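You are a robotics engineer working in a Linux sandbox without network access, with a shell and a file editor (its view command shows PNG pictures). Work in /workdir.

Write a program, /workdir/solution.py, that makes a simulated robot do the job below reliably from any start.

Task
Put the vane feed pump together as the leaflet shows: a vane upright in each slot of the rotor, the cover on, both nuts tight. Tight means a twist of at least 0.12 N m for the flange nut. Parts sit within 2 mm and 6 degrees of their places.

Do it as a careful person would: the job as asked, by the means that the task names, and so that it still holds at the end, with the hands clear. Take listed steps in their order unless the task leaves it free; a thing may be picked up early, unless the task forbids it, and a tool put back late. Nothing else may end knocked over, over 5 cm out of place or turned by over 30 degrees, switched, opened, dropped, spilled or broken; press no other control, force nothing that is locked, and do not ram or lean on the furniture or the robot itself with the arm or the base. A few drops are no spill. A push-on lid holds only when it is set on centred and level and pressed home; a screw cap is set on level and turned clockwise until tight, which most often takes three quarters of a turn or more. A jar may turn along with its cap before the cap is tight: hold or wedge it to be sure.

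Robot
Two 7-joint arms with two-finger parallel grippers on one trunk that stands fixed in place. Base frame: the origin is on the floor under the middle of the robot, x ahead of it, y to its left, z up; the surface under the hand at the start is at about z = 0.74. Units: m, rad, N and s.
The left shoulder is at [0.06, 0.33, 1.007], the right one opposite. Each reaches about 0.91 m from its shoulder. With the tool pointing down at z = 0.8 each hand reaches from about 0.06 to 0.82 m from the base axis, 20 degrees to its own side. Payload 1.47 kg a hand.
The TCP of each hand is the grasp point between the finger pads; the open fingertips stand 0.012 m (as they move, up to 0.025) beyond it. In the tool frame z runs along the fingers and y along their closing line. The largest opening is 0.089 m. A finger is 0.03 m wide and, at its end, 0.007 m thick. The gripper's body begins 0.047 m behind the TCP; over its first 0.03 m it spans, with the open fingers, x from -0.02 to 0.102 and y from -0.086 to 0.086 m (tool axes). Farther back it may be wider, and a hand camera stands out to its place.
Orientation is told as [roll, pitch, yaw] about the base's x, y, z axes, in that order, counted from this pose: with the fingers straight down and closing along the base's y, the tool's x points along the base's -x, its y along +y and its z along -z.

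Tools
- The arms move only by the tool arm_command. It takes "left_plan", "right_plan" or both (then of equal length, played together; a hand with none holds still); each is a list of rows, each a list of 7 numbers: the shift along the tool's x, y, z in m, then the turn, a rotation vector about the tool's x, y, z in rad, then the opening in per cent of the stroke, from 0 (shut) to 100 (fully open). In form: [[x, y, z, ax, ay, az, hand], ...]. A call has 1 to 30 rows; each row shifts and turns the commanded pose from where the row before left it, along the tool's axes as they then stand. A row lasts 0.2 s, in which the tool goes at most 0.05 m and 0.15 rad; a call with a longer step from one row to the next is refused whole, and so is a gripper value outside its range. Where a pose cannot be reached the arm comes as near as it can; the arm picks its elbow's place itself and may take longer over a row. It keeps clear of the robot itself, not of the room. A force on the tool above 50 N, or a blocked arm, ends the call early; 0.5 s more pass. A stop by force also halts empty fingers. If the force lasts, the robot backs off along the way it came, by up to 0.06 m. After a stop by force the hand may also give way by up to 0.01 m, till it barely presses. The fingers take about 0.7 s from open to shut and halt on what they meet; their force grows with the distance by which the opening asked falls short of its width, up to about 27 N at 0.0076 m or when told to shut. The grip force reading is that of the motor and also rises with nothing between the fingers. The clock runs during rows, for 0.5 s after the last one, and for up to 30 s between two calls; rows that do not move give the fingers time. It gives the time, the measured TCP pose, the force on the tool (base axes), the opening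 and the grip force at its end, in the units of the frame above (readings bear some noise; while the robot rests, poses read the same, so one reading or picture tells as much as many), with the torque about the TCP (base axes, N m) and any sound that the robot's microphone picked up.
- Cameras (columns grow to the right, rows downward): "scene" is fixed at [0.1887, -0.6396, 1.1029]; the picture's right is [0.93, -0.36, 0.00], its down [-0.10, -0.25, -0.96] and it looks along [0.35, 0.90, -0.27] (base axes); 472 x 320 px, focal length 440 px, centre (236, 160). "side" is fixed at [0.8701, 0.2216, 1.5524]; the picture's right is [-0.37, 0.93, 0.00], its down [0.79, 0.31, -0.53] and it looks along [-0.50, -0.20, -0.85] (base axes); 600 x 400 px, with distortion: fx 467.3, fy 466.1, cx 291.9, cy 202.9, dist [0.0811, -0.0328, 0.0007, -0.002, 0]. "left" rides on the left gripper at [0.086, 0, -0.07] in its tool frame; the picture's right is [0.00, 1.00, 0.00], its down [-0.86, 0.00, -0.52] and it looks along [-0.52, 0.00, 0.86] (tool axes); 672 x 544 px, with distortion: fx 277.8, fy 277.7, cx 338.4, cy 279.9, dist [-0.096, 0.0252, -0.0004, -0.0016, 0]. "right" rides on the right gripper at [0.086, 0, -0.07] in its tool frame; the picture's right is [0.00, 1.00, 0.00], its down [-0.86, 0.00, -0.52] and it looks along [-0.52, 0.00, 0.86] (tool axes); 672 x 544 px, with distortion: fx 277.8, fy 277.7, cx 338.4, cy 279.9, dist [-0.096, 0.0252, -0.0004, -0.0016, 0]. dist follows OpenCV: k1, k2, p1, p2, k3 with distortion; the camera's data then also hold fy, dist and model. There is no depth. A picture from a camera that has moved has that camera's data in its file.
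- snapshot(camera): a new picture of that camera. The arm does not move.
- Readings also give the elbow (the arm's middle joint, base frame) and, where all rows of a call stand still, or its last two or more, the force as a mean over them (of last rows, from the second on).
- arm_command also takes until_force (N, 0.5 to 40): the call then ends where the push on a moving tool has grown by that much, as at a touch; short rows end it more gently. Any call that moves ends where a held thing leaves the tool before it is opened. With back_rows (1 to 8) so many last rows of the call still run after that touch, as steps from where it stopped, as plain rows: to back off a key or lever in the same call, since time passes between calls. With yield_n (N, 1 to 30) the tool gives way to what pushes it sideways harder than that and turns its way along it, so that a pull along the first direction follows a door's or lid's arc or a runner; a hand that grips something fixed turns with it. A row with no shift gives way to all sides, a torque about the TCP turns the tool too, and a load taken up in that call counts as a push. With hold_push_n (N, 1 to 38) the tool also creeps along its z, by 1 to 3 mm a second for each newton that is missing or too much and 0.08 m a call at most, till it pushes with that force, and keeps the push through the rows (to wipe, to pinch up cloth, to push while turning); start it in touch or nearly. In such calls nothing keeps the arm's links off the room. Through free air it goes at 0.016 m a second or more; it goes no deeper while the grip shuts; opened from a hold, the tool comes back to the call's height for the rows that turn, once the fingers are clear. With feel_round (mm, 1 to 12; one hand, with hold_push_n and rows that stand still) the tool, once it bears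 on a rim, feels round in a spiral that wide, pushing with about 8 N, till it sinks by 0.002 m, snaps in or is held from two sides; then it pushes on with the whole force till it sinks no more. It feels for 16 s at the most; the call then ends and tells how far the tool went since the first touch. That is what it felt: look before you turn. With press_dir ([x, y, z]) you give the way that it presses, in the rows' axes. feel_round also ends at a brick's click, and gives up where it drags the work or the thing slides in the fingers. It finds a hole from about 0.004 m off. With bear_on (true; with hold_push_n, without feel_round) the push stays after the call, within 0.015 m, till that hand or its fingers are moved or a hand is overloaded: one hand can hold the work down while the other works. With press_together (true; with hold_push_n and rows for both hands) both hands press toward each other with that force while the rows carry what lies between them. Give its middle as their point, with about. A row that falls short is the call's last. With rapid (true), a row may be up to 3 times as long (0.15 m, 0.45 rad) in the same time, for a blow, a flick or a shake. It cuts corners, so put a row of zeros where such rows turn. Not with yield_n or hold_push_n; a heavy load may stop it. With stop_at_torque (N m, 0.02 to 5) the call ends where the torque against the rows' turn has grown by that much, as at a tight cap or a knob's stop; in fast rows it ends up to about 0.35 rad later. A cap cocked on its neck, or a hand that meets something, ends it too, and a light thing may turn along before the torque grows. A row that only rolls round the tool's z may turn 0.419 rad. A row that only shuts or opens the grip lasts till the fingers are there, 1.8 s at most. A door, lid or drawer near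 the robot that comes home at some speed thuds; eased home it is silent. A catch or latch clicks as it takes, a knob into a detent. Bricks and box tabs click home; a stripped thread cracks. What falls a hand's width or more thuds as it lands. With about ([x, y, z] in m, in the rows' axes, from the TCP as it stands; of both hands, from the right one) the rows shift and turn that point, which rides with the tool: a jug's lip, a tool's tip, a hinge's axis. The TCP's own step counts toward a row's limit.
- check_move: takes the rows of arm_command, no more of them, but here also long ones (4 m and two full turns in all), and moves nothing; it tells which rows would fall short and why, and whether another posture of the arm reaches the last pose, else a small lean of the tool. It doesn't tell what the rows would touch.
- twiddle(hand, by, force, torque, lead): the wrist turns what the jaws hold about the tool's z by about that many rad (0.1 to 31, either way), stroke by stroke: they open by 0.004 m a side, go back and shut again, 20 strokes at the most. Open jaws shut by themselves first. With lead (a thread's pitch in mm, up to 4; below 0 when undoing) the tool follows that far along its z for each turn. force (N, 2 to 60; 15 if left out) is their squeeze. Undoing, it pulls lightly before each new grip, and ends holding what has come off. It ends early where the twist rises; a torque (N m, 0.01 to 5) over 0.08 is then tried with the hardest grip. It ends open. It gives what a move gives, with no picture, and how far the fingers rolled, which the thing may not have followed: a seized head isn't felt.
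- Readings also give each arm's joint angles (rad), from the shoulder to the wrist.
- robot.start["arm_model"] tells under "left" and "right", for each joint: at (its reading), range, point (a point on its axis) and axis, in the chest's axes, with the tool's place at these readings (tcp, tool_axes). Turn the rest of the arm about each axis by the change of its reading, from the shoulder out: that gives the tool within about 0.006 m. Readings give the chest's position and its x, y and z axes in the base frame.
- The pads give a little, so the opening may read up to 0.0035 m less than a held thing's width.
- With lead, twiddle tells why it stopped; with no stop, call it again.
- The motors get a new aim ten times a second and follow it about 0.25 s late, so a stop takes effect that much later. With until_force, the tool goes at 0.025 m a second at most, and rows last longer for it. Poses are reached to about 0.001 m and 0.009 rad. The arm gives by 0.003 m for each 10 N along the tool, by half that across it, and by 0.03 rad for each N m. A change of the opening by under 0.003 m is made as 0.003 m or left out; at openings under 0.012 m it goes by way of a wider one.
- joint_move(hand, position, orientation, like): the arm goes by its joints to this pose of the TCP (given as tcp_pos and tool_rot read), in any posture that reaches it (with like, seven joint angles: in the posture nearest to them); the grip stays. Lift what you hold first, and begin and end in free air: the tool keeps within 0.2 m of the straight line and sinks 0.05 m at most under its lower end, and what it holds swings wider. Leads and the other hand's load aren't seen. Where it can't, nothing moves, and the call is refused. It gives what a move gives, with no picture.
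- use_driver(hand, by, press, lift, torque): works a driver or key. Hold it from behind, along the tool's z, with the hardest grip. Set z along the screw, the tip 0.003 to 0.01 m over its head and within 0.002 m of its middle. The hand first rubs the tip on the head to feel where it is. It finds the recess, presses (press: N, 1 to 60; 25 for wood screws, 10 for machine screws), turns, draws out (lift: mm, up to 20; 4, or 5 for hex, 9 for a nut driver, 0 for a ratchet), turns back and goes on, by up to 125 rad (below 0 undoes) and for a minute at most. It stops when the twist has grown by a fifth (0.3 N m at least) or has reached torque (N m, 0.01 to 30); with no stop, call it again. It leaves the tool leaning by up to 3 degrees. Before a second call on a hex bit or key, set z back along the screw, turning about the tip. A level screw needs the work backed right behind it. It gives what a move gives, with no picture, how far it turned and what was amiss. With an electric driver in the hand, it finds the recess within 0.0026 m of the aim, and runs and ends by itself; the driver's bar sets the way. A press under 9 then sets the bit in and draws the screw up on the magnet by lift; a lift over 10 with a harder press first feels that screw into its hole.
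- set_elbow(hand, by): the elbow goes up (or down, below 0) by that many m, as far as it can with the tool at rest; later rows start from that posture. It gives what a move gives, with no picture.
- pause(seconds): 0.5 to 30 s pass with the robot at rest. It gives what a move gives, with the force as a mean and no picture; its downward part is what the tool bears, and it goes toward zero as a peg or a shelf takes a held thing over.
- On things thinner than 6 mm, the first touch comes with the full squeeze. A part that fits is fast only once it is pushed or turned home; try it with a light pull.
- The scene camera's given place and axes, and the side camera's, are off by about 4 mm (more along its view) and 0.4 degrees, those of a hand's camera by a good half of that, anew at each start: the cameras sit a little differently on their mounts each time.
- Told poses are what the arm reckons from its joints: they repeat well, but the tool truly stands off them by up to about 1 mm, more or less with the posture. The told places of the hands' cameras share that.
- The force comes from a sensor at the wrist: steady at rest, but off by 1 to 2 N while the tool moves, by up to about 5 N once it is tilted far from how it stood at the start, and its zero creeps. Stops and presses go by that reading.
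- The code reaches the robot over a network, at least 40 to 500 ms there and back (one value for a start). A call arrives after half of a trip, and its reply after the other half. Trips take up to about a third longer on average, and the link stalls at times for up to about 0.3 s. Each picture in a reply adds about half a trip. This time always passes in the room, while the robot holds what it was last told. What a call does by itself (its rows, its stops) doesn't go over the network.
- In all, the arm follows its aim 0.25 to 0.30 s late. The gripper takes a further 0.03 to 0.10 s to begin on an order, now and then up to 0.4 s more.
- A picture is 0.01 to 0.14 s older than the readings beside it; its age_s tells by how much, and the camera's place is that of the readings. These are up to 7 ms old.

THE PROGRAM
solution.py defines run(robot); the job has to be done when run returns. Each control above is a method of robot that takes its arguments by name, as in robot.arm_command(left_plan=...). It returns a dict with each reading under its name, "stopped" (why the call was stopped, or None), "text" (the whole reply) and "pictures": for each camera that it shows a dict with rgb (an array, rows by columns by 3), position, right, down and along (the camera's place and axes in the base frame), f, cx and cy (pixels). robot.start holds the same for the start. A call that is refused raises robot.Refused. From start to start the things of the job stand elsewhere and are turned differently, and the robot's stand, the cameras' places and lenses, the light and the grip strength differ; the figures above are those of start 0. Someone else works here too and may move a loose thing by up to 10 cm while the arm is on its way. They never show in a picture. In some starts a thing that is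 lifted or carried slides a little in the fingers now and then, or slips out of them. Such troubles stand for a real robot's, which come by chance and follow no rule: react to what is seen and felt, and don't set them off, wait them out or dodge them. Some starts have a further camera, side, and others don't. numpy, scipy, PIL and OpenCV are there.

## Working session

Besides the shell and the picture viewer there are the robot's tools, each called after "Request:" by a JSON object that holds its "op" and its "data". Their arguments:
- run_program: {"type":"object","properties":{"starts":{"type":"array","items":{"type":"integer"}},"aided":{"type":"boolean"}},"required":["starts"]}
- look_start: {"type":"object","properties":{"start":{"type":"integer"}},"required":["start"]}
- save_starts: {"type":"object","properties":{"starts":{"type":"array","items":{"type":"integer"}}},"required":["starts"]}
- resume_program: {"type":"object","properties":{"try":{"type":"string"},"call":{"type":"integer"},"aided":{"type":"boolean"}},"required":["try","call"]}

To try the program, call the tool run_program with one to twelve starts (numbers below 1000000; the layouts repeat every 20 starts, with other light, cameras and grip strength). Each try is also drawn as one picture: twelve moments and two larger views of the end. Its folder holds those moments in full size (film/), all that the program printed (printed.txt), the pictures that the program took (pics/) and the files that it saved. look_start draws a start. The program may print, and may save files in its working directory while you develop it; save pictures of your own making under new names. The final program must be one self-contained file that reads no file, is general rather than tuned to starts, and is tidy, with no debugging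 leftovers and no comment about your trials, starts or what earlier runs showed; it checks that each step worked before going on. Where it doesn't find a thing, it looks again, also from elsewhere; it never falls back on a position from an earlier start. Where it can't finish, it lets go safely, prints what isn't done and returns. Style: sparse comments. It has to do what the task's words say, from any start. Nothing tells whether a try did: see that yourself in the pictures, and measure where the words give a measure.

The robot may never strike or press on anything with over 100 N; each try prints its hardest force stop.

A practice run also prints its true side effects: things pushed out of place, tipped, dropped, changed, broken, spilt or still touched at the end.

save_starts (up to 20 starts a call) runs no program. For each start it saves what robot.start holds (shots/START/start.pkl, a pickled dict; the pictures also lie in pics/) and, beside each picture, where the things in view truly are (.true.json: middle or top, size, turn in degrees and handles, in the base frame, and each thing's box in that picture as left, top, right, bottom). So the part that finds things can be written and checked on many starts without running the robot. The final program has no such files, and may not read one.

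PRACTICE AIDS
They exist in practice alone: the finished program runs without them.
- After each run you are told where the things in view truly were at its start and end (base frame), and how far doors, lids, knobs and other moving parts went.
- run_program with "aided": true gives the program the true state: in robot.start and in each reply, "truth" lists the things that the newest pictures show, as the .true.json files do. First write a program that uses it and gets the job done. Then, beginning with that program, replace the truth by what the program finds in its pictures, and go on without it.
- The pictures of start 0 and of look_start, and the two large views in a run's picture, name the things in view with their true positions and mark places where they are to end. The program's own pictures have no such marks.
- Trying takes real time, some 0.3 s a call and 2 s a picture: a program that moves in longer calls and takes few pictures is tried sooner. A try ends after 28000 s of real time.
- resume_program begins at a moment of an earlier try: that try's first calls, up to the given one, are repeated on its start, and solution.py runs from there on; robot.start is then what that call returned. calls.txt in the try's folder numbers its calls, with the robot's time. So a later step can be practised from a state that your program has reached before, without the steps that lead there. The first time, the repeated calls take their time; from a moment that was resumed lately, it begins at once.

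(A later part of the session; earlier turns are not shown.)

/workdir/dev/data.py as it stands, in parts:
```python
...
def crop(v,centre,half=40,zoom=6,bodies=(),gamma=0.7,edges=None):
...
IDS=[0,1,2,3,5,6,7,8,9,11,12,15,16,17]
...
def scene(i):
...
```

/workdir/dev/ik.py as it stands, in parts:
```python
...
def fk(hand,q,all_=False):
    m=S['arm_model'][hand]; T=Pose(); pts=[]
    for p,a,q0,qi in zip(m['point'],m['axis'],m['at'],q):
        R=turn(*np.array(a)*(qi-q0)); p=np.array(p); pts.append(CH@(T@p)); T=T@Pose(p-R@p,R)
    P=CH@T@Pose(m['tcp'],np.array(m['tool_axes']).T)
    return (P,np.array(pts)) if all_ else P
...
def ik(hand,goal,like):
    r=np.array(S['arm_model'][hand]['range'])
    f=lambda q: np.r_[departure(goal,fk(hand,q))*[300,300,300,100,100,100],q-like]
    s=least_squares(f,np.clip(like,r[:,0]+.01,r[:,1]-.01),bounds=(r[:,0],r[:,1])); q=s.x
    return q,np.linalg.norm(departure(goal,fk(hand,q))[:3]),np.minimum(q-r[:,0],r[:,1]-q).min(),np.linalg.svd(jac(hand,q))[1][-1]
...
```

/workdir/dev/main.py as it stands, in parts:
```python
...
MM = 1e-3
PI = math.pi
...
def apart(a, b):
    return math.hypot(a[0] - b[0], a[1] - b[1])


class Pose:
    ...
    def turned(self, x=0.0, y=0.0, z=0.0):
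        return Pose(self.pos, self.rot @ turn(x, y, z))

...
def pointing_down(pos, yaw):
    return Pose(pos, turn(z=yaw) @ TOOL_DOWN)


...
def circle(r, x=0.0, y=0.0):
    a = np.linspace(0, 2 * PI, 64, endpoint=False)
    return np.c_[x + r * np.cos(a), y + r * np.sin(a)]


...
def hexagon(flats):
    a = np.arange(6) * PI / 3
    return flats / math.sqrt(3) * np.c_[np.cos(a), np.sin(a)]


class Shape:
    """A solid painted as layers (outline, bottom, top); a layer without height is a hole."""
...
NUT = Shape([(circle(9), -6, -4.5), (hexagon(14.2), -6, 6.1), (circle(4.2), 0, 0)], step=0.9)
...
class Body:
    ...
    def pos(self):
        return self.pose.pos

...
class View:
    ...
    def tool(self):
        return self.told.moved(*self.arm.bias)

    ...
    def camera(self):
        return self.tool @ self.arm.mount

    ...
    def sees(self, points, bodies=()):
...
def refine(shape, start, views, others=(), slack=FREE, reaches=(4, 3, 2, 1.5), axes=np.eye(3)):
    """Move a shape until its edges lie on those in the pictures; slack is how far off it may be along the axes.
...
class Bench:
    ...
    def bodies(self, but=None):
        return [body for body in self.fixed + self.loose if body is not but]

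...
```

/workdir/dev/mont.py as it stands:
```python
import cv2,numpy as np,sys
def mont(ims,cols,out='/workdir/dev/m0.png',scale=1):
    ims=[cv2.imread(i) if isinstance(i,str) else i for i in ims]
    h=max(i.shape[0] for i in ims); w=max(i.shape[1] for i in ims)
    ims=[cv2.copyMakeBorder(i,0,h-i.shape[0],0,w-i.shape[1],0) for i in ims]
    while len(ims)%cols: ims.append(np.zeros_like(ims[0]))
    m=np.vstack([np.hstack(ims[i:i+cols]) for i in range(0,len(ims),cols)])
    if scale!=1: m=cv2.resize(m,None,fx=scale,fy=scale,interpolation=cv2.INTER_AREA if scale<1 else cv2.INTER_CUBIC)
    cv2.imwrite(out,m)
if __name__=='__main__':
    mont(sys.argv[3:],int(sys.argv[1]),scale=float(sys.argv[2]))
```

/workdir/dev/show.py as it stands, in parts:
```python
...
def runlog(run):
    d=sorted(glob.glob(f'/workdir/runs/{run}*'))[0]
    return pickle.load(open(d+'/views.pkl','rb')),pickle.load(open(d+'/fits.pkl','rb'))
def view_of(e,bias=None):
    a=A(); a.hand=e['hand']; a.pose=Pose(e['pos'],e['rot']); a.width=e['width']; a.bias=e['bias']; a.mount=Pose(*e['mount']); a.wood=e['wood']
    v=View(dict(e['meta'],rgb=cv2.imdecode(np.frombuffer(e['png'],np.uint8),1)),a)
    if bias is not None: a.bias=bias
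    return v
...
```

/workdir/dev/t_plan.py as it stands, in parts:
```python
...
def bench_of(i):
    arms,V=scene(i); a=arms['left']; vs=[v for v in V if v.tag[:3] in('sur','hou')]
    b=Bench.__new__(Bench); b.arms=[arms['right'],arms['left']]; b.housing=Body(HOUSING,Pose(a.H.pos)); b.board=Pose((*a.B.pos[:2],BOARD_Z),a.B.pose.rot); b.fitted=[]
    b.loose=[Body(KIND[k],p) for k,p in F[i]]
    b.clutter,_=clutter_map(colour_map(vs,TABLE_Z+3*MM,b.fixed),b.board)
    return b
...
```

View /workdir/dev/m0.png

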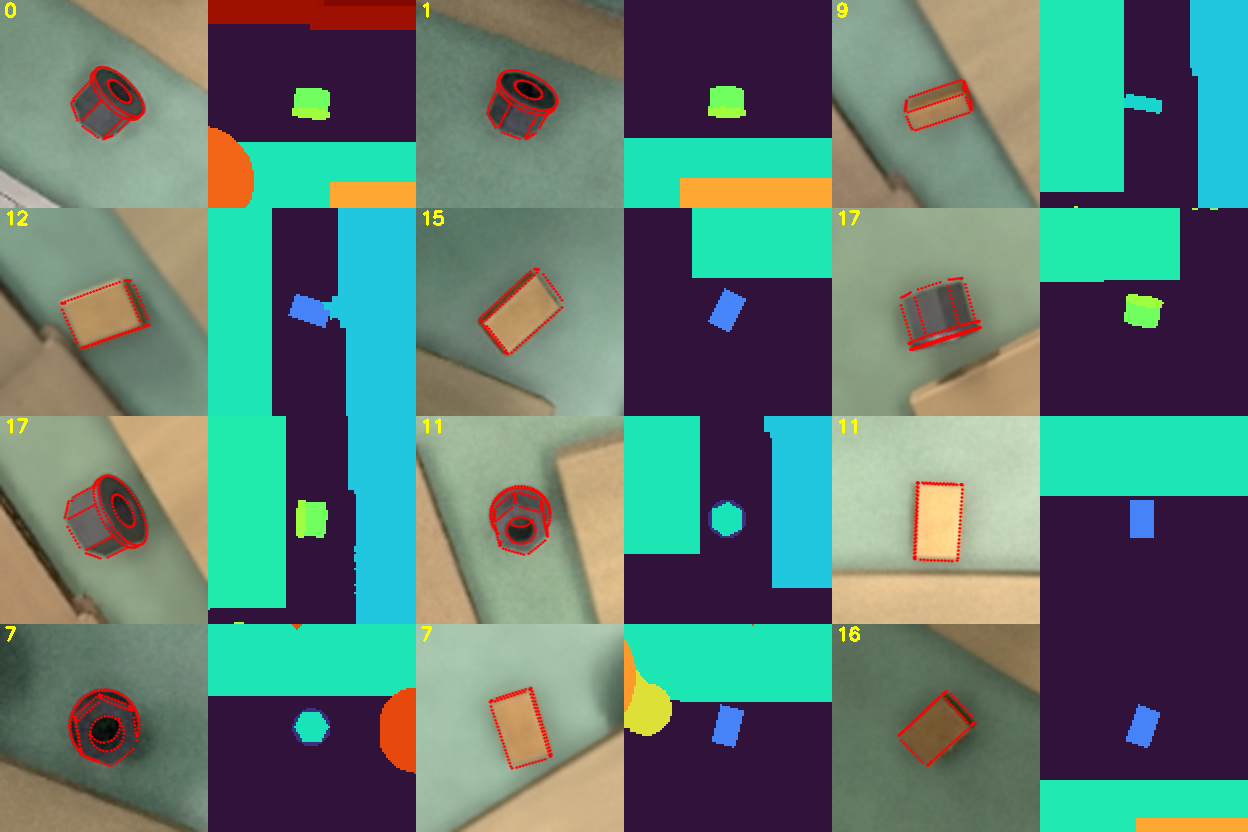

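```bash
cd /workdir/dev && cat > t_x.py <<'EOF'
from ik import *
for hand,side in (('right',-1),('left',1)):
  sh=np.array([.06,.33*side])
  for xy in ((0.445,0.075*side),(0.445,0.025*side),(0.445,-0.025*side),(0.495,-0.025*side),(0.595,-0.075*side),(0.545,-0.125*side))[:6 if side<0 else 1]:
    b=math.atan2(xy[1]-sh[1],xy[0]-sh[0]); print(hand,xy,round(apart(xy,sh),2))
    for slew in (-1.2,-.9,-.6,-.35,.2,.35,.5,.9,1.3):
        yaw=b-side*slew; way=np.sign(slew)
        like=np.array([-side*b + 0.3 * way, 1.0, -0.8 * way, 2.0, 2.3 * way, 1.95, -2.5 * way])
        q=like
        for z in (.98,.93,.88,.842):
            goal=Pose((*xy,z),pointing_down((0,0,0),yaw+PI).turned(y=PI/2).rot)
            q,e,m,sv=ik(hand,goal,q)
        print('  ',slew,round(math.degrees(yaw)),q,round(e*1000),round(m,2),round(sv,2),fk(hand,q,True)[1][3])
EOF
python3 t_x.py
```

```text
right (0.445, -0.075) 0.46
   -1.2 -35 [ 0.3   0.99  0.93  2.14 -1.83  2.27  2.77] 0 0.28 0.43 [ 0.3  -0.21  1.14]
   -0.9 -18 [ 0.06  1.01  1.05  2.44 -2.21  2.27  2.67] 0 0.38 0.39 [ 0.32 -0.27  1.14]
   -0.6 -1 [-0.22  1.02  1.05  2.69 -2.71  2.16  2.48] 0 0.34 0.33 [ 0.33 -0.34  1.14]
   -0.35 13 [ 0.43  0.43  0.44  2.75 -2.55  1.67  2.99] 0 0.06 0.32 [ 0.2  -0.24  1.25]
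   0.2 45 [ 0.82  0.39 -0.38  2.8   2.82  1.65 -3.02] 0 0.04 0.31 [ 0.18 -0.23  1.26]
   0.35 54 [ 0.74  0.43 -0.44  2.75  2.55  1.67 -2.99] 0 0.06 0.32 [ 0.2  -0.24  1.25]
   0.5 62 [ 1.5   1.01 -1.03  2.74  2.9   2.08 -2.42] 0 0.15 0.31 [ 0.12 -0.07  1.14]
   0.9 85 [ 1.11  1.01 -1.05  2.44  2.21  2.27 -2.67] 0 0.38 0.39 [ 0.22 -0.12  1.14]
   1.3 108 [ 0.83  1.02 -0.92  2.03  1.75  2.3  -2.78] 0 0.28 0.43 [ 0.27 -0.16  1.13]
right (0.445, -0.025) 0.49
   -1.2 -30 [ 0.4   1.01  0.91  2.05 -1.89  2.24  2.7 ] 0 0.35 0.43 [ 0.29 -0.19  1.14]
   -0.9 -13 [ 0.21  0.95  0.98  2.35 -2.19  2.17  2.65] 0 0.4 0.4 [ 0.3  -0.23  1.15]
   -0.6 4 [-0.11  1.    1.04  2.6  -2.7   2.08  2.48] 0 0.35 0.35 [ 0.32 -0.31  1.14]
   -0.35 18 [ 0.44  0.47  0.47  2.67 -2.61  1.63  2.94] 0 0.12 0.34 [ 0.21 -0.23  1.25]
   0.2 50 [ 0.96  0.43 -0.41  2.72  2.86  1.59 -2.97] 0 0.08 0.33 [ 0.17 -0.2   1.25]
   0.35 58 [ 0.9   0.47 -0.47  2.67  2.61  1.63 -2.94] 0 0.12 0.34 [ 0.19 -0.21  1.25]
   0.5 67 [ 1.55  1.   -1.03  2.65  2.88  2.   -2.42] 0 0.18 0.33 [ 0.11 -0.07  1.14]
   0.9 90 [ 1.13  0.95 -0.98  2.35  2.19  2.17 -2.65] 0 0.4 0.4 [ 0.21 -0.12  1.15]
   1.3 113 [ 0.9   1.05 -0.9   1.95  1.83  2.29 -2.7 ] 0 0.35 0.43 [ 0.26 -0.14  1.12]
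right (0.445, 0.025) 0.52
   -1.2 -26 [ 0.49  1.04  0.89  1.95 -1.96  2.21  2.62] 0 0.43 0.43 [ 0.28 -0.17  1.13]
   -0.9 -9 [ 0.36  0.91  0.89  2.25 -2.18  2.06  2.63] 0 0.42 0.42 [ 0.28 -0.2   1.16]
   -0.6 8 [ 0.47  0.63  0.63  2.45 -2.34  1.73  2.79] 0 0.27 0.39 [ 0.23 -0.21  1.22]
   -0.35 23 [-0.22  0.94  0.99  2.6  -3.05  1.76  2.41] 0 0.0 0.34 [ 0.32 -0.34  1.16]
   0.2 54 [ 1.11  0.49 -0.46  2.61  2.9   1.54 -2.92] 0 0.13 0.36 [ 0.16 -0.18  1.24]
   0.35 63 [ 1.71  0.94 -0.99  2.6   3.05  1.76 -2.41] 0 0.0 0.34 [ 0.07 -0.07  1.16]
   0.5 71 [ 1.02  0.58 -0.58  2.51  2.45  1.67 -2.82] 0 0.23 0.38 [ 0.19 -0.18  1.23]
   0.9 94 [ 1.13  0.91 -0.89  2.25  2.18  2.06 -2.63] 0 0.42 0.42 [ 0.2  -0.12  1.16]
   1.3 117 [ 0.96  1.09 -0.89  1.84  1.91  2.26 -2.61] 0 0.44 0.42 [ 0.25 -0.13  1.11]
right (0.495, 0.025) 0.56
   -1.2 -30 [ 0.46  1.09  0.86  1.82 -2.03  2.17  2.53] 0 0.52 0.41 [ 0.29 -0.17  1.11]
   -0.9 -12 [ 0.33  0.94  0.85  2.13 -2.23  1.99  2.57] 0 0.49 0.43 [ 0.29 -0.21  1.15]
   -0.6 5 [ 0.31  0.73  0.7   2.34 -2.44  1.73  2.68] 0 0.37 0.41 [ 0.26 -0.23  1.2 ]
   -0.35 19 [ 0.3   0.6   0.57  2.45 -2.72  1.55  2.79] 0 0.26 0.39 [ 0.25 -0.24  1.22]
   0.2 51 [ 1.12  0.56 -0.51  2.49  2.94  1.48 -2.85] 0 0.11 0.39 [ 0.17 -0.17  1.23]
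   0.35 59 [ 1.07  0.6  -0.57  2.45  2.72  1.55 -2.79] 0 0.26 0.39 [ 0.18 -0.17  1.22]
   0.5 68 [ 1.05  0.67 -0.64  2.39  2.53  1.65 -2.73] 0 0.32 0.4 [ 0.19 -0.16  1.21]
   0.9 91 [ 1.04  0.94 -0.85  2.13  2.23  1.99 -2.57] 0 0.49 0.43 [ 0.22 -0.13  1.15]
   1.3 114 [ 0.87  1.14 -0.86  1.71  1.99  2.23 -2.52] 0 0.54 0.39 [ 0.27 -0.14  1.1 ]
right (0.595, 0.075) 0.67
   -1.2 -32 [ 0.55  1.27  0.79  1.34 -2.22  2.01  2.28] 0 0.78 0.31 [ 0.29 -0.15  1.06]
   -0.9 -14 [ 0.38  1.1   0.77  1.72 -2.36  1.82  2.37] 0 0.68 0.41 [ 0.3  -0.19  1.11]
   -0.6 3 [ 0.24  0.96  0.74  1.96 -2.6   1.6   2.46] 0 0.46 0.47 [ 0.31 -0.23  1.14]
   -0.35 17 [ 0.14  0.87  0.69  2.06 -2.85  1.4   2.56] 0 0.2 0.48 [ 0.3  -0.26  1.17]
   0.2 49 [ 1.21  0.83 -0.66  2.09  3.04  1.28 -2.64] 0 0.02 0.48 [ 0.18 -0.11  1.17]
   0.35 57 [ 1.16  0.87 -0.69  2.06  2.85  1.4  -2.56] 0 0.2 0.48 [ 0.19 -0.11  1.17]
   0.5 66 [ 1.1   0.92 -0.72  2.01  2.69  1.52 -2.5 ] 0 0.36 0.48 [ 0.21 -0.12  1.15]
   0.9 89 [ 0.92  1.1  -0.77  1.72  2.36  1.82 -2.37] 0 0.68 0.41 [ 0.26 -0.13  1.11]
   1.3 112 [ 0.68  1.34 -0.8   1.17  2.2   2.06 -2.23] 0 0.71 0.26 [ 0.31 -0.17  1.04]
right (0.545, 0.125) 0.67
   -1.2 -26 [ 0.64  1.26  0.79  1.37 -2.21  2.02  2.29] 0 0.76 0.32 [ 0.27 -0.13  1.06]
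   -0.9 -8 [ 0.48  1.09  0.77  1.74 -2.36  1.83  2.38] 0 0.67 0.41 [ 0.29 -0.17  1.11]
   -0.6 9 [ 0.34  0.95  0.74  1.98 -2.59  1.61  2.47] 0 0.46 0.47 [ 0.29 -0.21  1.15]
   -0.35 23 [ 0.24  0.85  0.69  2.09 -2.85  1.41  2.57] 0 0.21 0.48 [ 0.29 -0.24  1.17]
   0.2 55 [ 1.32  0.82 -0.65  2.11  3.03  1.29 -2.65] 0 0.02 0.48 [ 0.15 -0.1   1.18]
   0.35 63 [ 1.27  0.85 -0.68  2.09  2.85  1.41 -2.57] 0 0.2 0.48 [ 0.17 -0.1   1.17]
   0.5 72 [ 1.21  0.91 -0.72  2.03  2.69  1.53 -2.51] 0 0.37 0.47 [ 0.18 -0.1   1.16]
   0.9 95 [ 1.03  1.09 -0.77  1.74  2.36  1.83 -2.38] 0 0.67 0.41 [ 0.23 -0.11  1.11]
   1.3 118 [ 0.8   1.33 -0.8   1.21  2.19  2.07 -2.25] 0 0.73 0.27 [ 0.29 -0.15  1.04]
left (0.445, 0.075) 0.46
   -1.2 35 [ 0.3   0.99  0.93  2.14 -1.83  2.27  2.77] 0 0.28 0.43 [0.3  0.21 1.14]
   -0.9 18 [ 0.07  1.01  1.05  2.44 -2.21  2.27  2.67] 0 0.38 0.39 [0.32 0.27 1.14]
   -0.6 1 [-0.22  1.02  1.05  2.69 -2.72  2.16  2.48] 0 0.34 0.33 [0.33 0.34 1.14]
   -0.35 -13 [ 0.42  0.43  0.44  2.75 -2.55  1.67  2.99] 0 0.06 0.32 [0.2  0.24 1.25]
   0.2 -45 [ 0.82  0.39 -0.38  2.8   2.82  1.65 -3.02] 0 0.04 0.31 [0.18 0.23 1.26]
   0.35 -54 [ 0.75  0.43 -0.44  2.75  2.55  1.67 -2.99] 0 0.06 0.32 [0.2  0.24 1.25]
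   0.5 -62 [ 1.5   1.01 -1.03  2.74  2.9   2.08 -2.42] 0 0.16 0.31 [0.12 0.07 1.14]
   0.9 -85 [ 1.1   1.01 -1.05  2.44  2.21  2.27 -2.67] 0 0.38 0.39 [0.22 0.12 1.14]
   1.3 -108 [ 0.83  1.02 -0.92  2.03  1.75  2.3  -2.78] 0 0.28 0.43 [0.27 0.16 1.13]
```

```bash
cd /workdir/dev && cat > t_x.py <<'EOF'
from t_plan import *
ims=[]
for i in (0,1,17,2):
    b=bench_of(i) ; arms,V=scene(i)
    for part in b.loose:
        if part.shape is NUT and (part.lying or i==2):
            vs=sorted([v for v in V if v.sees(part.pos[None])[0]],key=lambda v:np.linalg.norm(v.camera.pos-part.pos))
            ims+=[crop(v,part.pos,22,7,gamma=0.5) for v in vs[:2]]
mont(ims[:12],4)
EOF
python3 t_x.py
```

```text
(no output)
```

View /workdir/dev/m0.png

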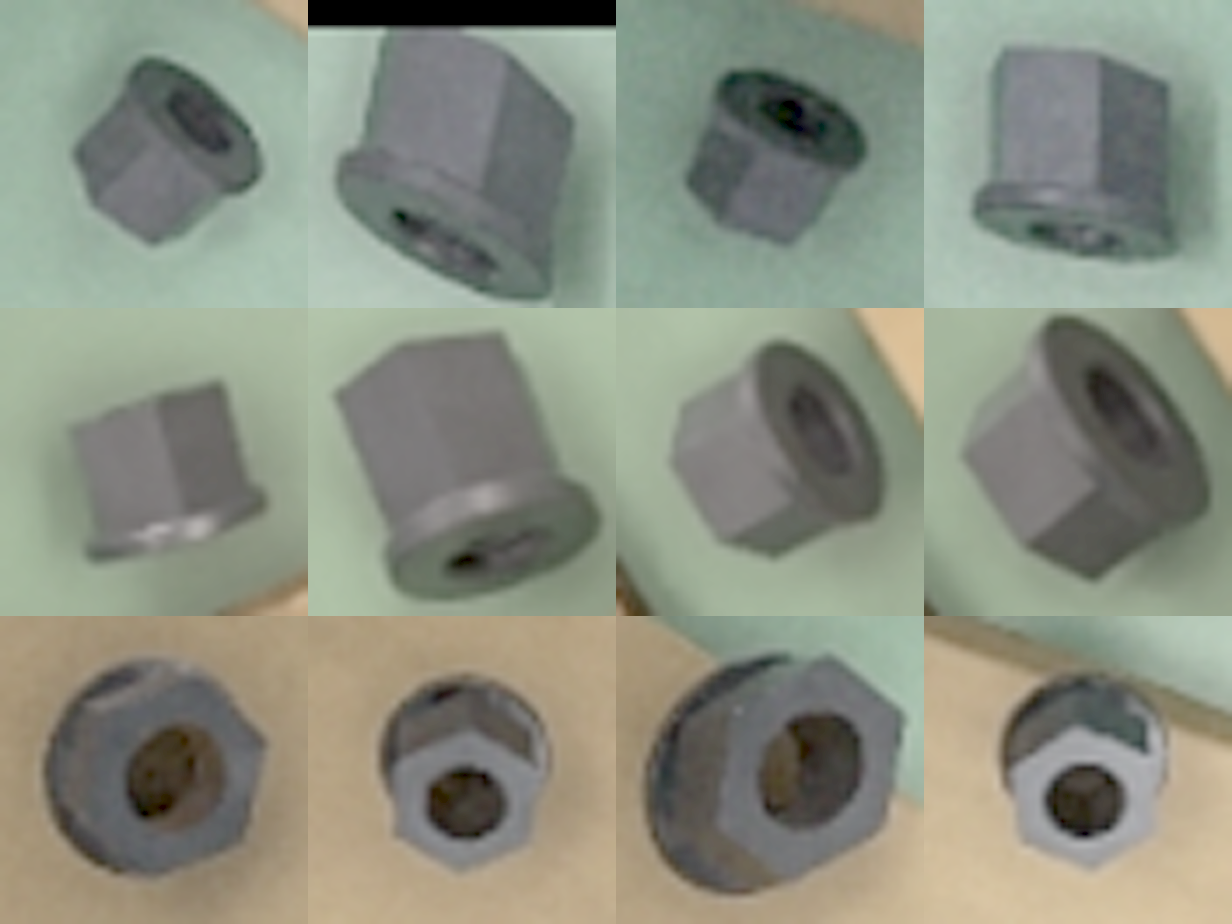

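```bash
cd /workdir/dev && cat > t_x.py <<'EOF'
from t_plan import *
import show
D=[]
for i in IDS:
    b=bench_of(i) ; arms,V=scene(i)
    for part in b.loose:
        if part.shape is NUT:
            vs=sorted([v for v in V if v.sees(part.pos[None],b.bodies(part))[0]],key=lambda v:np.linalg.norm(v.camera.pos-part.pos))[:3]
            D.append((part,vs))
H=[]
for run,ks in (('008',(44,49)),('012_start4',(40,)),('012_start14',(46,50)),('012_start22',(40,44))):
    L,F=show.runlog(run)
    for k in ks:
        f=[f for f in F if f['at']==k and f['shape']=='NUT'][0]; H.append((Pose(*f['start']),show.view_of(L[k])))
for r,lo,hi,af,top,bore in [(9,-6,-4.5,14.2,6.1,4.2),(8.7,-5.7,-4.3,14.2,6.1,4.2),(8.7,-5.7,-4.3,14,6,4.2),(8.7,-5.7,-4.3,14,6,4.0),(8.7,-5.7,-4.3,14,6,4.35),(8.5,-6,-4,14,6,4.2),(8.9,-5.4,-4.4,14,6,4.2),(8.8,-5.5,-4.0,14,6,4.2),(8.4,-5.8,-4.3,14,6,4.2),(8.7,-5.3,-4.3,14,6,4.2)]:
    N=Shape([(circle(r), lo, hi), (hexagon(af), lo, top), (circle(bore), 0, 0)], step=0.9)
    s=[refine(N,p.pose,vs,(),(3*MM,3*MM,MM,.001,.001,.2),(2,2,1.5)).support for p,vs in D]
    h=[refine(N,p,[v],(),(0.7 * MM, 0.5 * MM, 1.5 * MM, 0.01, 0.03, 0.03),(4,3,2,1.5),v.tool.rot) for p,v in H]
    d=np.array([np.r_[(b.pos-p.pos)@v.tool.rot*1000,b.support] for b,(p,v) in zip(h,H)])
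    print(r,lo,hi,af,top,bore,np.mean(s).round(3),d.mean(0),d.std(0))
EOF
python3 t_x.py
```

```text
9 -6 -4.5 14.2 6.1 4.2 0.8 [-0.53 -0.02  0.14  0.69] [0.11 0.04 0.59 0.07]
8.7 -5.7 -4.3 14.2 6.1 4.2 0.752 [-0.07 -0.02 -0.16  0.74] [0.13 0.04 0.66 0.06]
8.7 -5.7 -4.3 14 6 4.2 0.762 [ 0.02 -0.02 -0.38  0.76] [0.13 0.04 0.62 0.07]
8.7 -5.7 -4.3 14 6 4.0 0.755 [ 0.07 -0.04 -0.43  0.75] [0.13 0.03 0.64 0.07]
8.7 -5.7 -4.3 14 6 4.35 0.757 [-0.09 -0.02 -0.23  0.76] [0.13 0.04 0.6  0.07]
8.5 -6 -4 14 6 4.2 0.688 [ 0.32 -0.02 -0.61  0.75] [0.12 0.04 0.56 0.06]
8.9 -5.4 -4.4 14 6 4.2 0.796 [ 0.01 -0.02 -0.37  0.72] [0.17 0.05 0.7  0.06]
8.8 -5.5 -4.0 14 6 4.2 0.776 [ 0.2  -0.02 -0.51  0.76] [0.18 0.04 0.51 0.06]
8.4 -5.8 -4.3 14 6 4.2 0.655 [ 0.09 -0.03 -0.43  0.68] [0.12 0.04 0.56 0.05]
8.7 -5.3 -4.3 14 6 4.2 0.759 [-0.07 -0.02 -0.31  0.66] [0.14 0.04 0.62 0.06]
```

```bash
cd /workdir/dev; ls -la . src; wc -l src/*.py; cat src/10_geometry.py src/20_models.py
```

```text
.:
total 4192
drwxr-xr-x 3 agent agent    4096 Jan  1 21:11 .
drwxr-xr-x 7 agent agent    4096 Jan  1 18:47 ..
-rw-r--r-- 1 agent agent   10011 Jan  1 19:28 ba.pkl
-rw-r--r-- 1 agent agent     267 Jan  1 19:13 build.py
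-rw-r--r-- 1 agent agent   14827 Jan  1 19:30 cal.pkl
-rw-r--r-- 1 agent agent    2412 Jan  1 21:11 data.py
-rw-r--r-- 1 agent agent    1293 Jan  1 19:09 fing.py
-rw-r--r-- 1 agent agent   22468 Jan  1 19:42 found.pkl
-rw-r--r-- 1 agent agent     930 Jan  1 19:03 hpar.pkl
-rw-r--r-- 1 agent agent    3684 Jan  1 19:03 hpar2.pkl
-rw-r--r-- 1 agent agent    2178 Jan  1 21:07 ik.py
-rw-r--r-- 1 agent agent    1402 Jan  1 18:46 lib0.py
-rw-r--r-- 1 agent agent  863740 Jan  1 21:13 m0.png
-rw-r--r-- 1 agent agent 3178265 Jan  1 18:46 m1.png
-rw-r--r-- 1 agent agent   59837 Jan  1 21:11 main.py
-rw-r--r-- 1 agent agent    7403 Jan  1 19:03 meas.py
-rw-r--r-- 1 agent agent     989 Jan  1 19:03 meas2.py
-rw-r--r-- 1 agent agent    2124 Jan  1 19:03 meas3.py
-rw-r--r-- 1 agent agent     655 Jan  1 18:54 mont.py
-rw-r--r-- 1 agent agent    2219 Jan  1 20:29 show.py
drwxr-xr-x 2 agent agent    4096 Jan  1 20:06 src
-rw-r--r-- 1 agent agent    1965 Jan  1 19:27 t_cal.py
-rw-r--r-- 1 agent agent     827 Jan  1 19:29 t_cal2.py
-rw-r--r-- 1 agent agent    1102 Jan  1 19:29 t_cal3.py
-rw-r--r-- 1 agent agent    2087 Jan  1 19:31 t_col.py
-rw-r--r-- 1 agent agent     928 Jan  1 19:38 t_dbg.py
-rw-r--r-- 1 agent agent    2187 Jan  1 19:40 t_find.py
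-rw-r--r-- 1 agent agent     596 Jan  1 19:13 t_housing.py
-rw-r--r-- 1 agent agent     526 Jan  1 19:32 t_map.py
-rw-r--r-- 1 agent agent     751 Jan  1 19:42 t_nut.py
-rw-r--r-- 1 agent agent    1368 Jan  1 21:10 t_plan.py
-rw-r--r-- 1 agent agent    1309 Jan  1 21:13 t_x.py
-rw-r--r-- 1 agent agent     855 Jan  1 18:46 truth.py
-rw-r--r-- 1 agent agent    1665 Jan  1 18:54 vis0.py
-rw-r--r-- 1 agent agent    1481 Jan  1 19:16 x_collect.py
-rw-r--r-- 1 agent agent    3275 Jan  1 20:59 x_log.py
-rw-r--r-- 1 agent agent     168 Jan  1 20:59 x_run.py
-rw-r--r-- 1 agent agent    1464 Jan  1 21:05 x_t.py

src:
total 84
drwxr-xr-x 2 agent agent  4096 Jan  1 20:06 .
drwxr-xr-x 3 agent agent  4096 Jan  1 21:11 ..
-rw-r--r-- 1 agent agent  2105 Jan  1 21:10 10_geometry.py
-rw-r--r-- 1 agent agent  7414 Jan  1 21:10 20_models.py
-rw-r--r-- 1 agent agent 13547 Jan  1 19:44 30_vision.py
-rw-r--r-- 1 agent agent  5787 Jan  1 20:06 35_find.py
-rw-r--r-- 1 agent agent  8360 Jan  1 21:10 40_arm.py
-rw-r--r-- 1 agent agent  6344 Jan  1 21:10 50_bench.py
-rw-r--r-- 1 agent agent  9887 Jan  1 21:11 60_plan.py
-rw-r--r-- 1 agent agent  6393 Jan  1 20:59 70_work.py
   85 src/10_geometry.py
  147 src/20_models.py
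  286 src/30_vision.py
  118 src/35_find.py
  179 src/40_arm.py
  132 src/50_bench.py
  204 src/60_plan.py
  132 src/70_work.py
 1283 total
"""Assemble the vane feed pump: liner ring, rotor, four vanes, cover and two flange nuts."""
import dataclasses
import functools
import itertools
import math

import cv2
import numpy as np
from scipy import ndimage
from scipy.spatial.transform import Rotation

MM = 1e-3
PI = math.pi
UP = np.array([0.0, 0.0, 1.0])
TOOL_DOWN = np.diag([-1.0, 1.0, -1.0])
TABLE_Z = 0.74
BOARD_Z = TABLE_Z + 12 * MM
HOUSING_Z = BOARD_Z + 58 * MM
STROKE = 88.8 * MM


class Trouble(Exception):
    """A step cannot be finished."""


# ---------------------------------------------------------------- geometry

def turn(x=0.0, y=0.0, z=0.0):
    return Rotation.from_rotvec([x, y, z]).as_matrix()


def rotvec(rot):
    return Rotation.from_matrix(rot).as_rotvec()


def unit(v):
    return v / np.maximum(np.linalg.norm(v, axis=-1, keepdims=True), 1e-12)


def swing(a, b):
    """Rotation vector of the shortest turn from unit vector a to unit vector b."""
    axis = np.cross(a, b)
    return unit(axis) * math.atan2(np.linalg.norm(axis), a @ b)


def level(rot):
    """The rotation with its z axis swung upright."""
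    return turn(*swing(rot[:, 2], UP)) @ rot


def apart(a, b):
    return math.hypot(a[0] - b[0], a[1] - b[1])


class Pose:
    def __init__(self, pos=(0.0, 0.0, 0.0), rot=np.eye(3)):
        self.pos = np.array(pos, float)
        self.rot = np.array(rot, float)

    def __matmul__(self, other):
        if isinstance(other, Pose):
            return Pose(self.pos + self.rot @ other.pos, self.rot @ other.rot)
        return np.asarray(other) @ self.rot.T + self.pos

    def inv(self):
        return Pose(-self.rot.T @ self.pos, self.rot.T)

    def moved(self, x=0.0, y=0.0, z=0.0):
        return Pose(self.pos + (x, y, z), self.rot)

    def along(self, x=0.0, y=0.0, z=0.0):
        return Pose(self @ (x, y, z), self.rot)

    def turned(self, x=0.0, y=0.0, z=0.0):
        return Pose(self.pos, self.rot @ turn(x, y, z))

    @property
    def tilt(self):
        return math.acos(np.clip(self.rot[2, 2], -1, 1))


def pointing_down(pos, yaw):
    return Pose(pos, turn(z=yaw) @ TOOL_DOWN)


# ---------------------------------------------------------------- models (outlines in mm)

def circle(r, x=0.0, y=0.0):
    a = np.linspace(0, 2 * PI, 64, endpoint=False)
    return np.c_[x + r * np.cos(a), y + r * np.sin(a)]


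def rect(w, h, x=0.0, y=0.0):
    return np.array([[-w, -h], [w, -h], [w, h], [-w, h]]) / 2 + (x, y)


def hexagon(flats):
    a = np.arange(6) * PI / 3
    return flats / math.sqrt(3) * np.c_[np.cos(a), np.sin(a)]


class Shape:
    """A solid painted as layers (outline, bottom, top); a layer without height is a hole."""

    def __init__(self, layers, step, cell=0.2, lowest_edge=-99.0):
        self.cell = cell
        self.half = max(np.abs(outline).max() for outline, _, _ in layers) + 2
        self.label = np.zeros((int(2 * self.half / cell) + 1,) * 2, np.uint8)
        for i, (outline, _, _) in enumerate(layers, 1):
            corners = np.round((outline[:, ::-1] + self.half) / cell * 16).astype(np.int32)
            cv2.fillPoly(self.label, [corners], i, shift=4)
        spans = [(np.inf, -np.inf)] + [(lo, hi) if hi > lo else (np.inf, -np.inf) for _, lo, hi in layers]
        self.bottoms, self.tops = np.array(spans).T
        self.bottom = ndimage.maximum_filter(self.bottoms[self.label], 4)
        self.top = ndimage.minimum_filter(self.tops[self.label], 4)
        edges = np.array([e for i, layer in enumerate(layers, 1) for e in self.edges(i, layer[0], step)])
        edges = edges[edges[:, 2] >= lowest_edge]
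        self.points, self.tangents = edges[:, :3] * MM, edges[:, 3:]
        self.slabs = [np.array([(*p, z) for z in (lo, hi) for p in outline]) * MM
                      for outline, lo, hi in layers if hi > lo]
        self.corners = np.vstack(self.slabs)
        self.radius = np.linalg.norm(self.corners, axis=1).max()

    def index(self, xy):
        ij = np.clip(np.round((xy + self.half) / self.cell).astype(int), 0, len(self.label) - 1)
        return ij[..., 0], ij[..., 1]

    def edges(self, layer, outline, step):
        sides = np.roll(outline, -1, 0) - outline
        lengths = np.linalg.norm(sides, axis=1)
        ends = np.cumsum(lengths)
        angular = len(outline) < 12
        for s in np.arange(step / 2, ends[-1], step):
            k = np.searchsorted(ends, s)
            run = s - ends[k] + lengths[k]
            if angular and min(run, lengths[k] - run) < 0.7:
                continue
            t = sides[k] / lengths[k]
            p = outline[k] + run * t
            pair = [self.label[self.index(p + d * self.cell * np.array([t[1], -t[0]]))] for d in (-2, 2)]
            if layer not in pair:
                continue
            heights = list(self.tops[pair]) if self.tops[pair[0]] != self.tops[pair[1]] else []
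            if self.bottoms[pair[0]] != self.bottoms[pair[1]]:
                heights.append(self.bottoms[pair].min())
            yield from ((*p, z, *t, 0) for z in heights if np.isfinite(z))
        for p in outline if angular and np.isfinite(self.tops[layer]) else ():
            out = unit(p - outline.mean(0)) * 3 * self.cell
            if self.label[self.index(p - out)] == layer:
                foot = max(self.bottoms[layer], self.tops[self.label[self.index(p + out)]])
                yield from ((*p, z, 0, 0, 1) for z in np.arange(foot + 1, self.tops[layer] - 0.7, step))

    def blocks(self, points, eye):
        """Which points are hidden from the eye by this solid; all in its own frame."""
        steps = np.r_[np.arange(0.8, 10, 0.7), np.arange(10, 40, 1.5), np.arange(40, 130, 3.0)]
        ray = points[:, None] / MM + unit(eye - points)[:, None] * steps[:, None]
        ij = self.index(ray[..., :2])
        return ((ray[..., 2] < self.top[ij] - 0.1) & (ray[..., 2] > self.bottom[ij] + 0.1)).any(1)


STUD_Y, STUD_TOP = 43.1 * MM, 28 * MM
SHAFT_X, SHAFT_TOP = 2.4 * MM, 6 * MM
BORE_DEPTH = 8 * MM
STACK = 18 * MM
SLOT_MIDDLE = 14.1 * MM
COVER_GAP = STACK - 2 * BORE_DEPTH
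EAR, NUT_HEIGHT = 10 * MM, 12 * MM

WEB = np.array([(-11.5, -39), (11.5, -39), (16.5, -30), (16.5, 30), (11.5, 39), (-11.5, 39), (-16.5, 30), (-16.5, -30)])
SLOTS = [rect(13, 6.7, 14.6), rect(13, 6.7, -14.6), rect(6.7, 13, 0, 14.6), rect(6.7, 13, 0, -14.6)]

BOARD = Shape([(rect(220, 420), -12, 0)], step=6, cell=1.0, lowest_edge=-0.5)
PLATE = Shape([(rect(110, 140), -58, -44.5)], step=4, cell=0.5, lowest_edge=-45)
HOUSING = Shape([(WEB, -22, 0), (circle(12.5, 0, 43.1), -22, 0), (circle(12.5, 0, -43.1), -22, 0),
                 (circle(34), -22, 0), (circle(27.4), -22, -8.1), (rect(10, 10, 2.4), -22, 5.8),
                 (circle(3.3, 0, 43.1), -22, 28), (circle(3.3, 0, -43.1), -22, 28)], step=1.8, lowest_edge=-10)
RING = Shape([(circle(27), -8.3, 8.3), (circle(22.9), 0, 0)], step=2)
ROTOR = Shape([(circle(19.1), -9, 9), (rect(10.5, 10.5), 0, 0)] + [(slot, 0, 0) for slot in SLOTS], step=1.2)
VANE = Shape([(rect(11, 6), -9, 9)], step=0.9)
COVER = Shape([(WEB, 0, 9.8), (circle(12.5, 0, 43.1), 0, 9.8), (circle(12.5, 0, -43.1), 0, 9.8),
               (circle(4.8, 0, 43.1), 0, 0), (circle(4.8, 0, -43.1), 0, 0), (circle(33.9), 0, 14.3),
               (hexagon(21), 0, 28.3), (circle(6.7), 0, 36.5), (circle(4.2), 0, 28.3)], step=1.8)
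NUT = Shape([(circle(9), -6, -4.5), (hexagon(14.2), -6, 6.1), (circle(4.2), 0, 0)], step=0.9)
NAMES = {RING: "liner ring", ROTOR: "rotor", VANE: "vane", COVER: "cover", NUT: "flange nut"}


class Body:
    def __init__(self, shape, pose, support=0.0):
        self.shape, self.pose, self.support = shape, pose, support
        self.leaning, self.failed = False, []

    @property
    def pos(self):
        return self.pose.pos

    @property
    def top(self):
        return (self.pose @ self.shape.corners)[:, 2].max()

    @property
    def lying(self):
        return abs(self.pose.tilt - PI / 2) < 0.7


def fingertip(width):
    """How far the fingertips stand beyond the TCP; the fingers swing on links."""
    return math.sqrt((55 * MM) ** 2 - (width / 2 - 8.9 * MM) ** 2) - 30 * MM


def hand_boxes(narrow, wide):
    """Boxes (x0, x1, y0, y1, z0, z1) round the hand while it opens from narrow to wide."""
    a, b = narrow / MM / 2, wide / MM / 2
    t = max(fingertip(narrow), fingertip(wide)) / MM
    finger = [(-16, 16, a, b + 6.7, t - 40, t), (-8.5, 8.5, a + 6, b + 13, t - 45, t - 7),
              (-16, 16, min(a + 3, 14), b + 17, t - 75, t - 37), (-9, 9, a + 15, b + 32, t - 75, t - 46),
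              (-9, 9, a + 30, b + 48, t - 90, t - 55)]
    mirrored = [(x0, x1, -y1, -y0, z0, z1) for x0, x1, y0, y1, z0, z1 in finger]
    body = [(-22, 30, -52, 52, -70, -40), (-37, 37, -52, 52, -150, -62), (-62, -30, -25, 25, -135, -72),
            (68, 104, -20, 20, -95, -47), (-48, 48, -48, 48, -290, -150)]
    return np.array([box for pair in zip(finger, mirrored) for box in pair] + body) * MM


def pad_edges():
    """Outline of the wide open pads as the hand camera sees it: points and tangents in the tool frame."""
    y, t = STROKE / MM / 2, fingertip(STROKE) / MM
    lines = [((-11, y + 0.5, t - 0.6), (11, y + 0.5, t - 0.6)), ((-15, y + 0.45, t - 30), (-15, y + 0.45, t - 6)),
             ((16, y + 7, t - 15), (16, y + 7, t - 4)), ((15, y + 3.2, t - 1), (15, y + 6, t - 1))]
    ends = np.array([np.array(line) * (1, side, 1) for line in lines for side in (1, -1)]) * MM
    points = np.vstack([np.linspace(a, b, 10) for a, b in ends])
    return points, np.repeat(unit(ends[:, 1] - ends[:, 0]), 10, axis=0)
```

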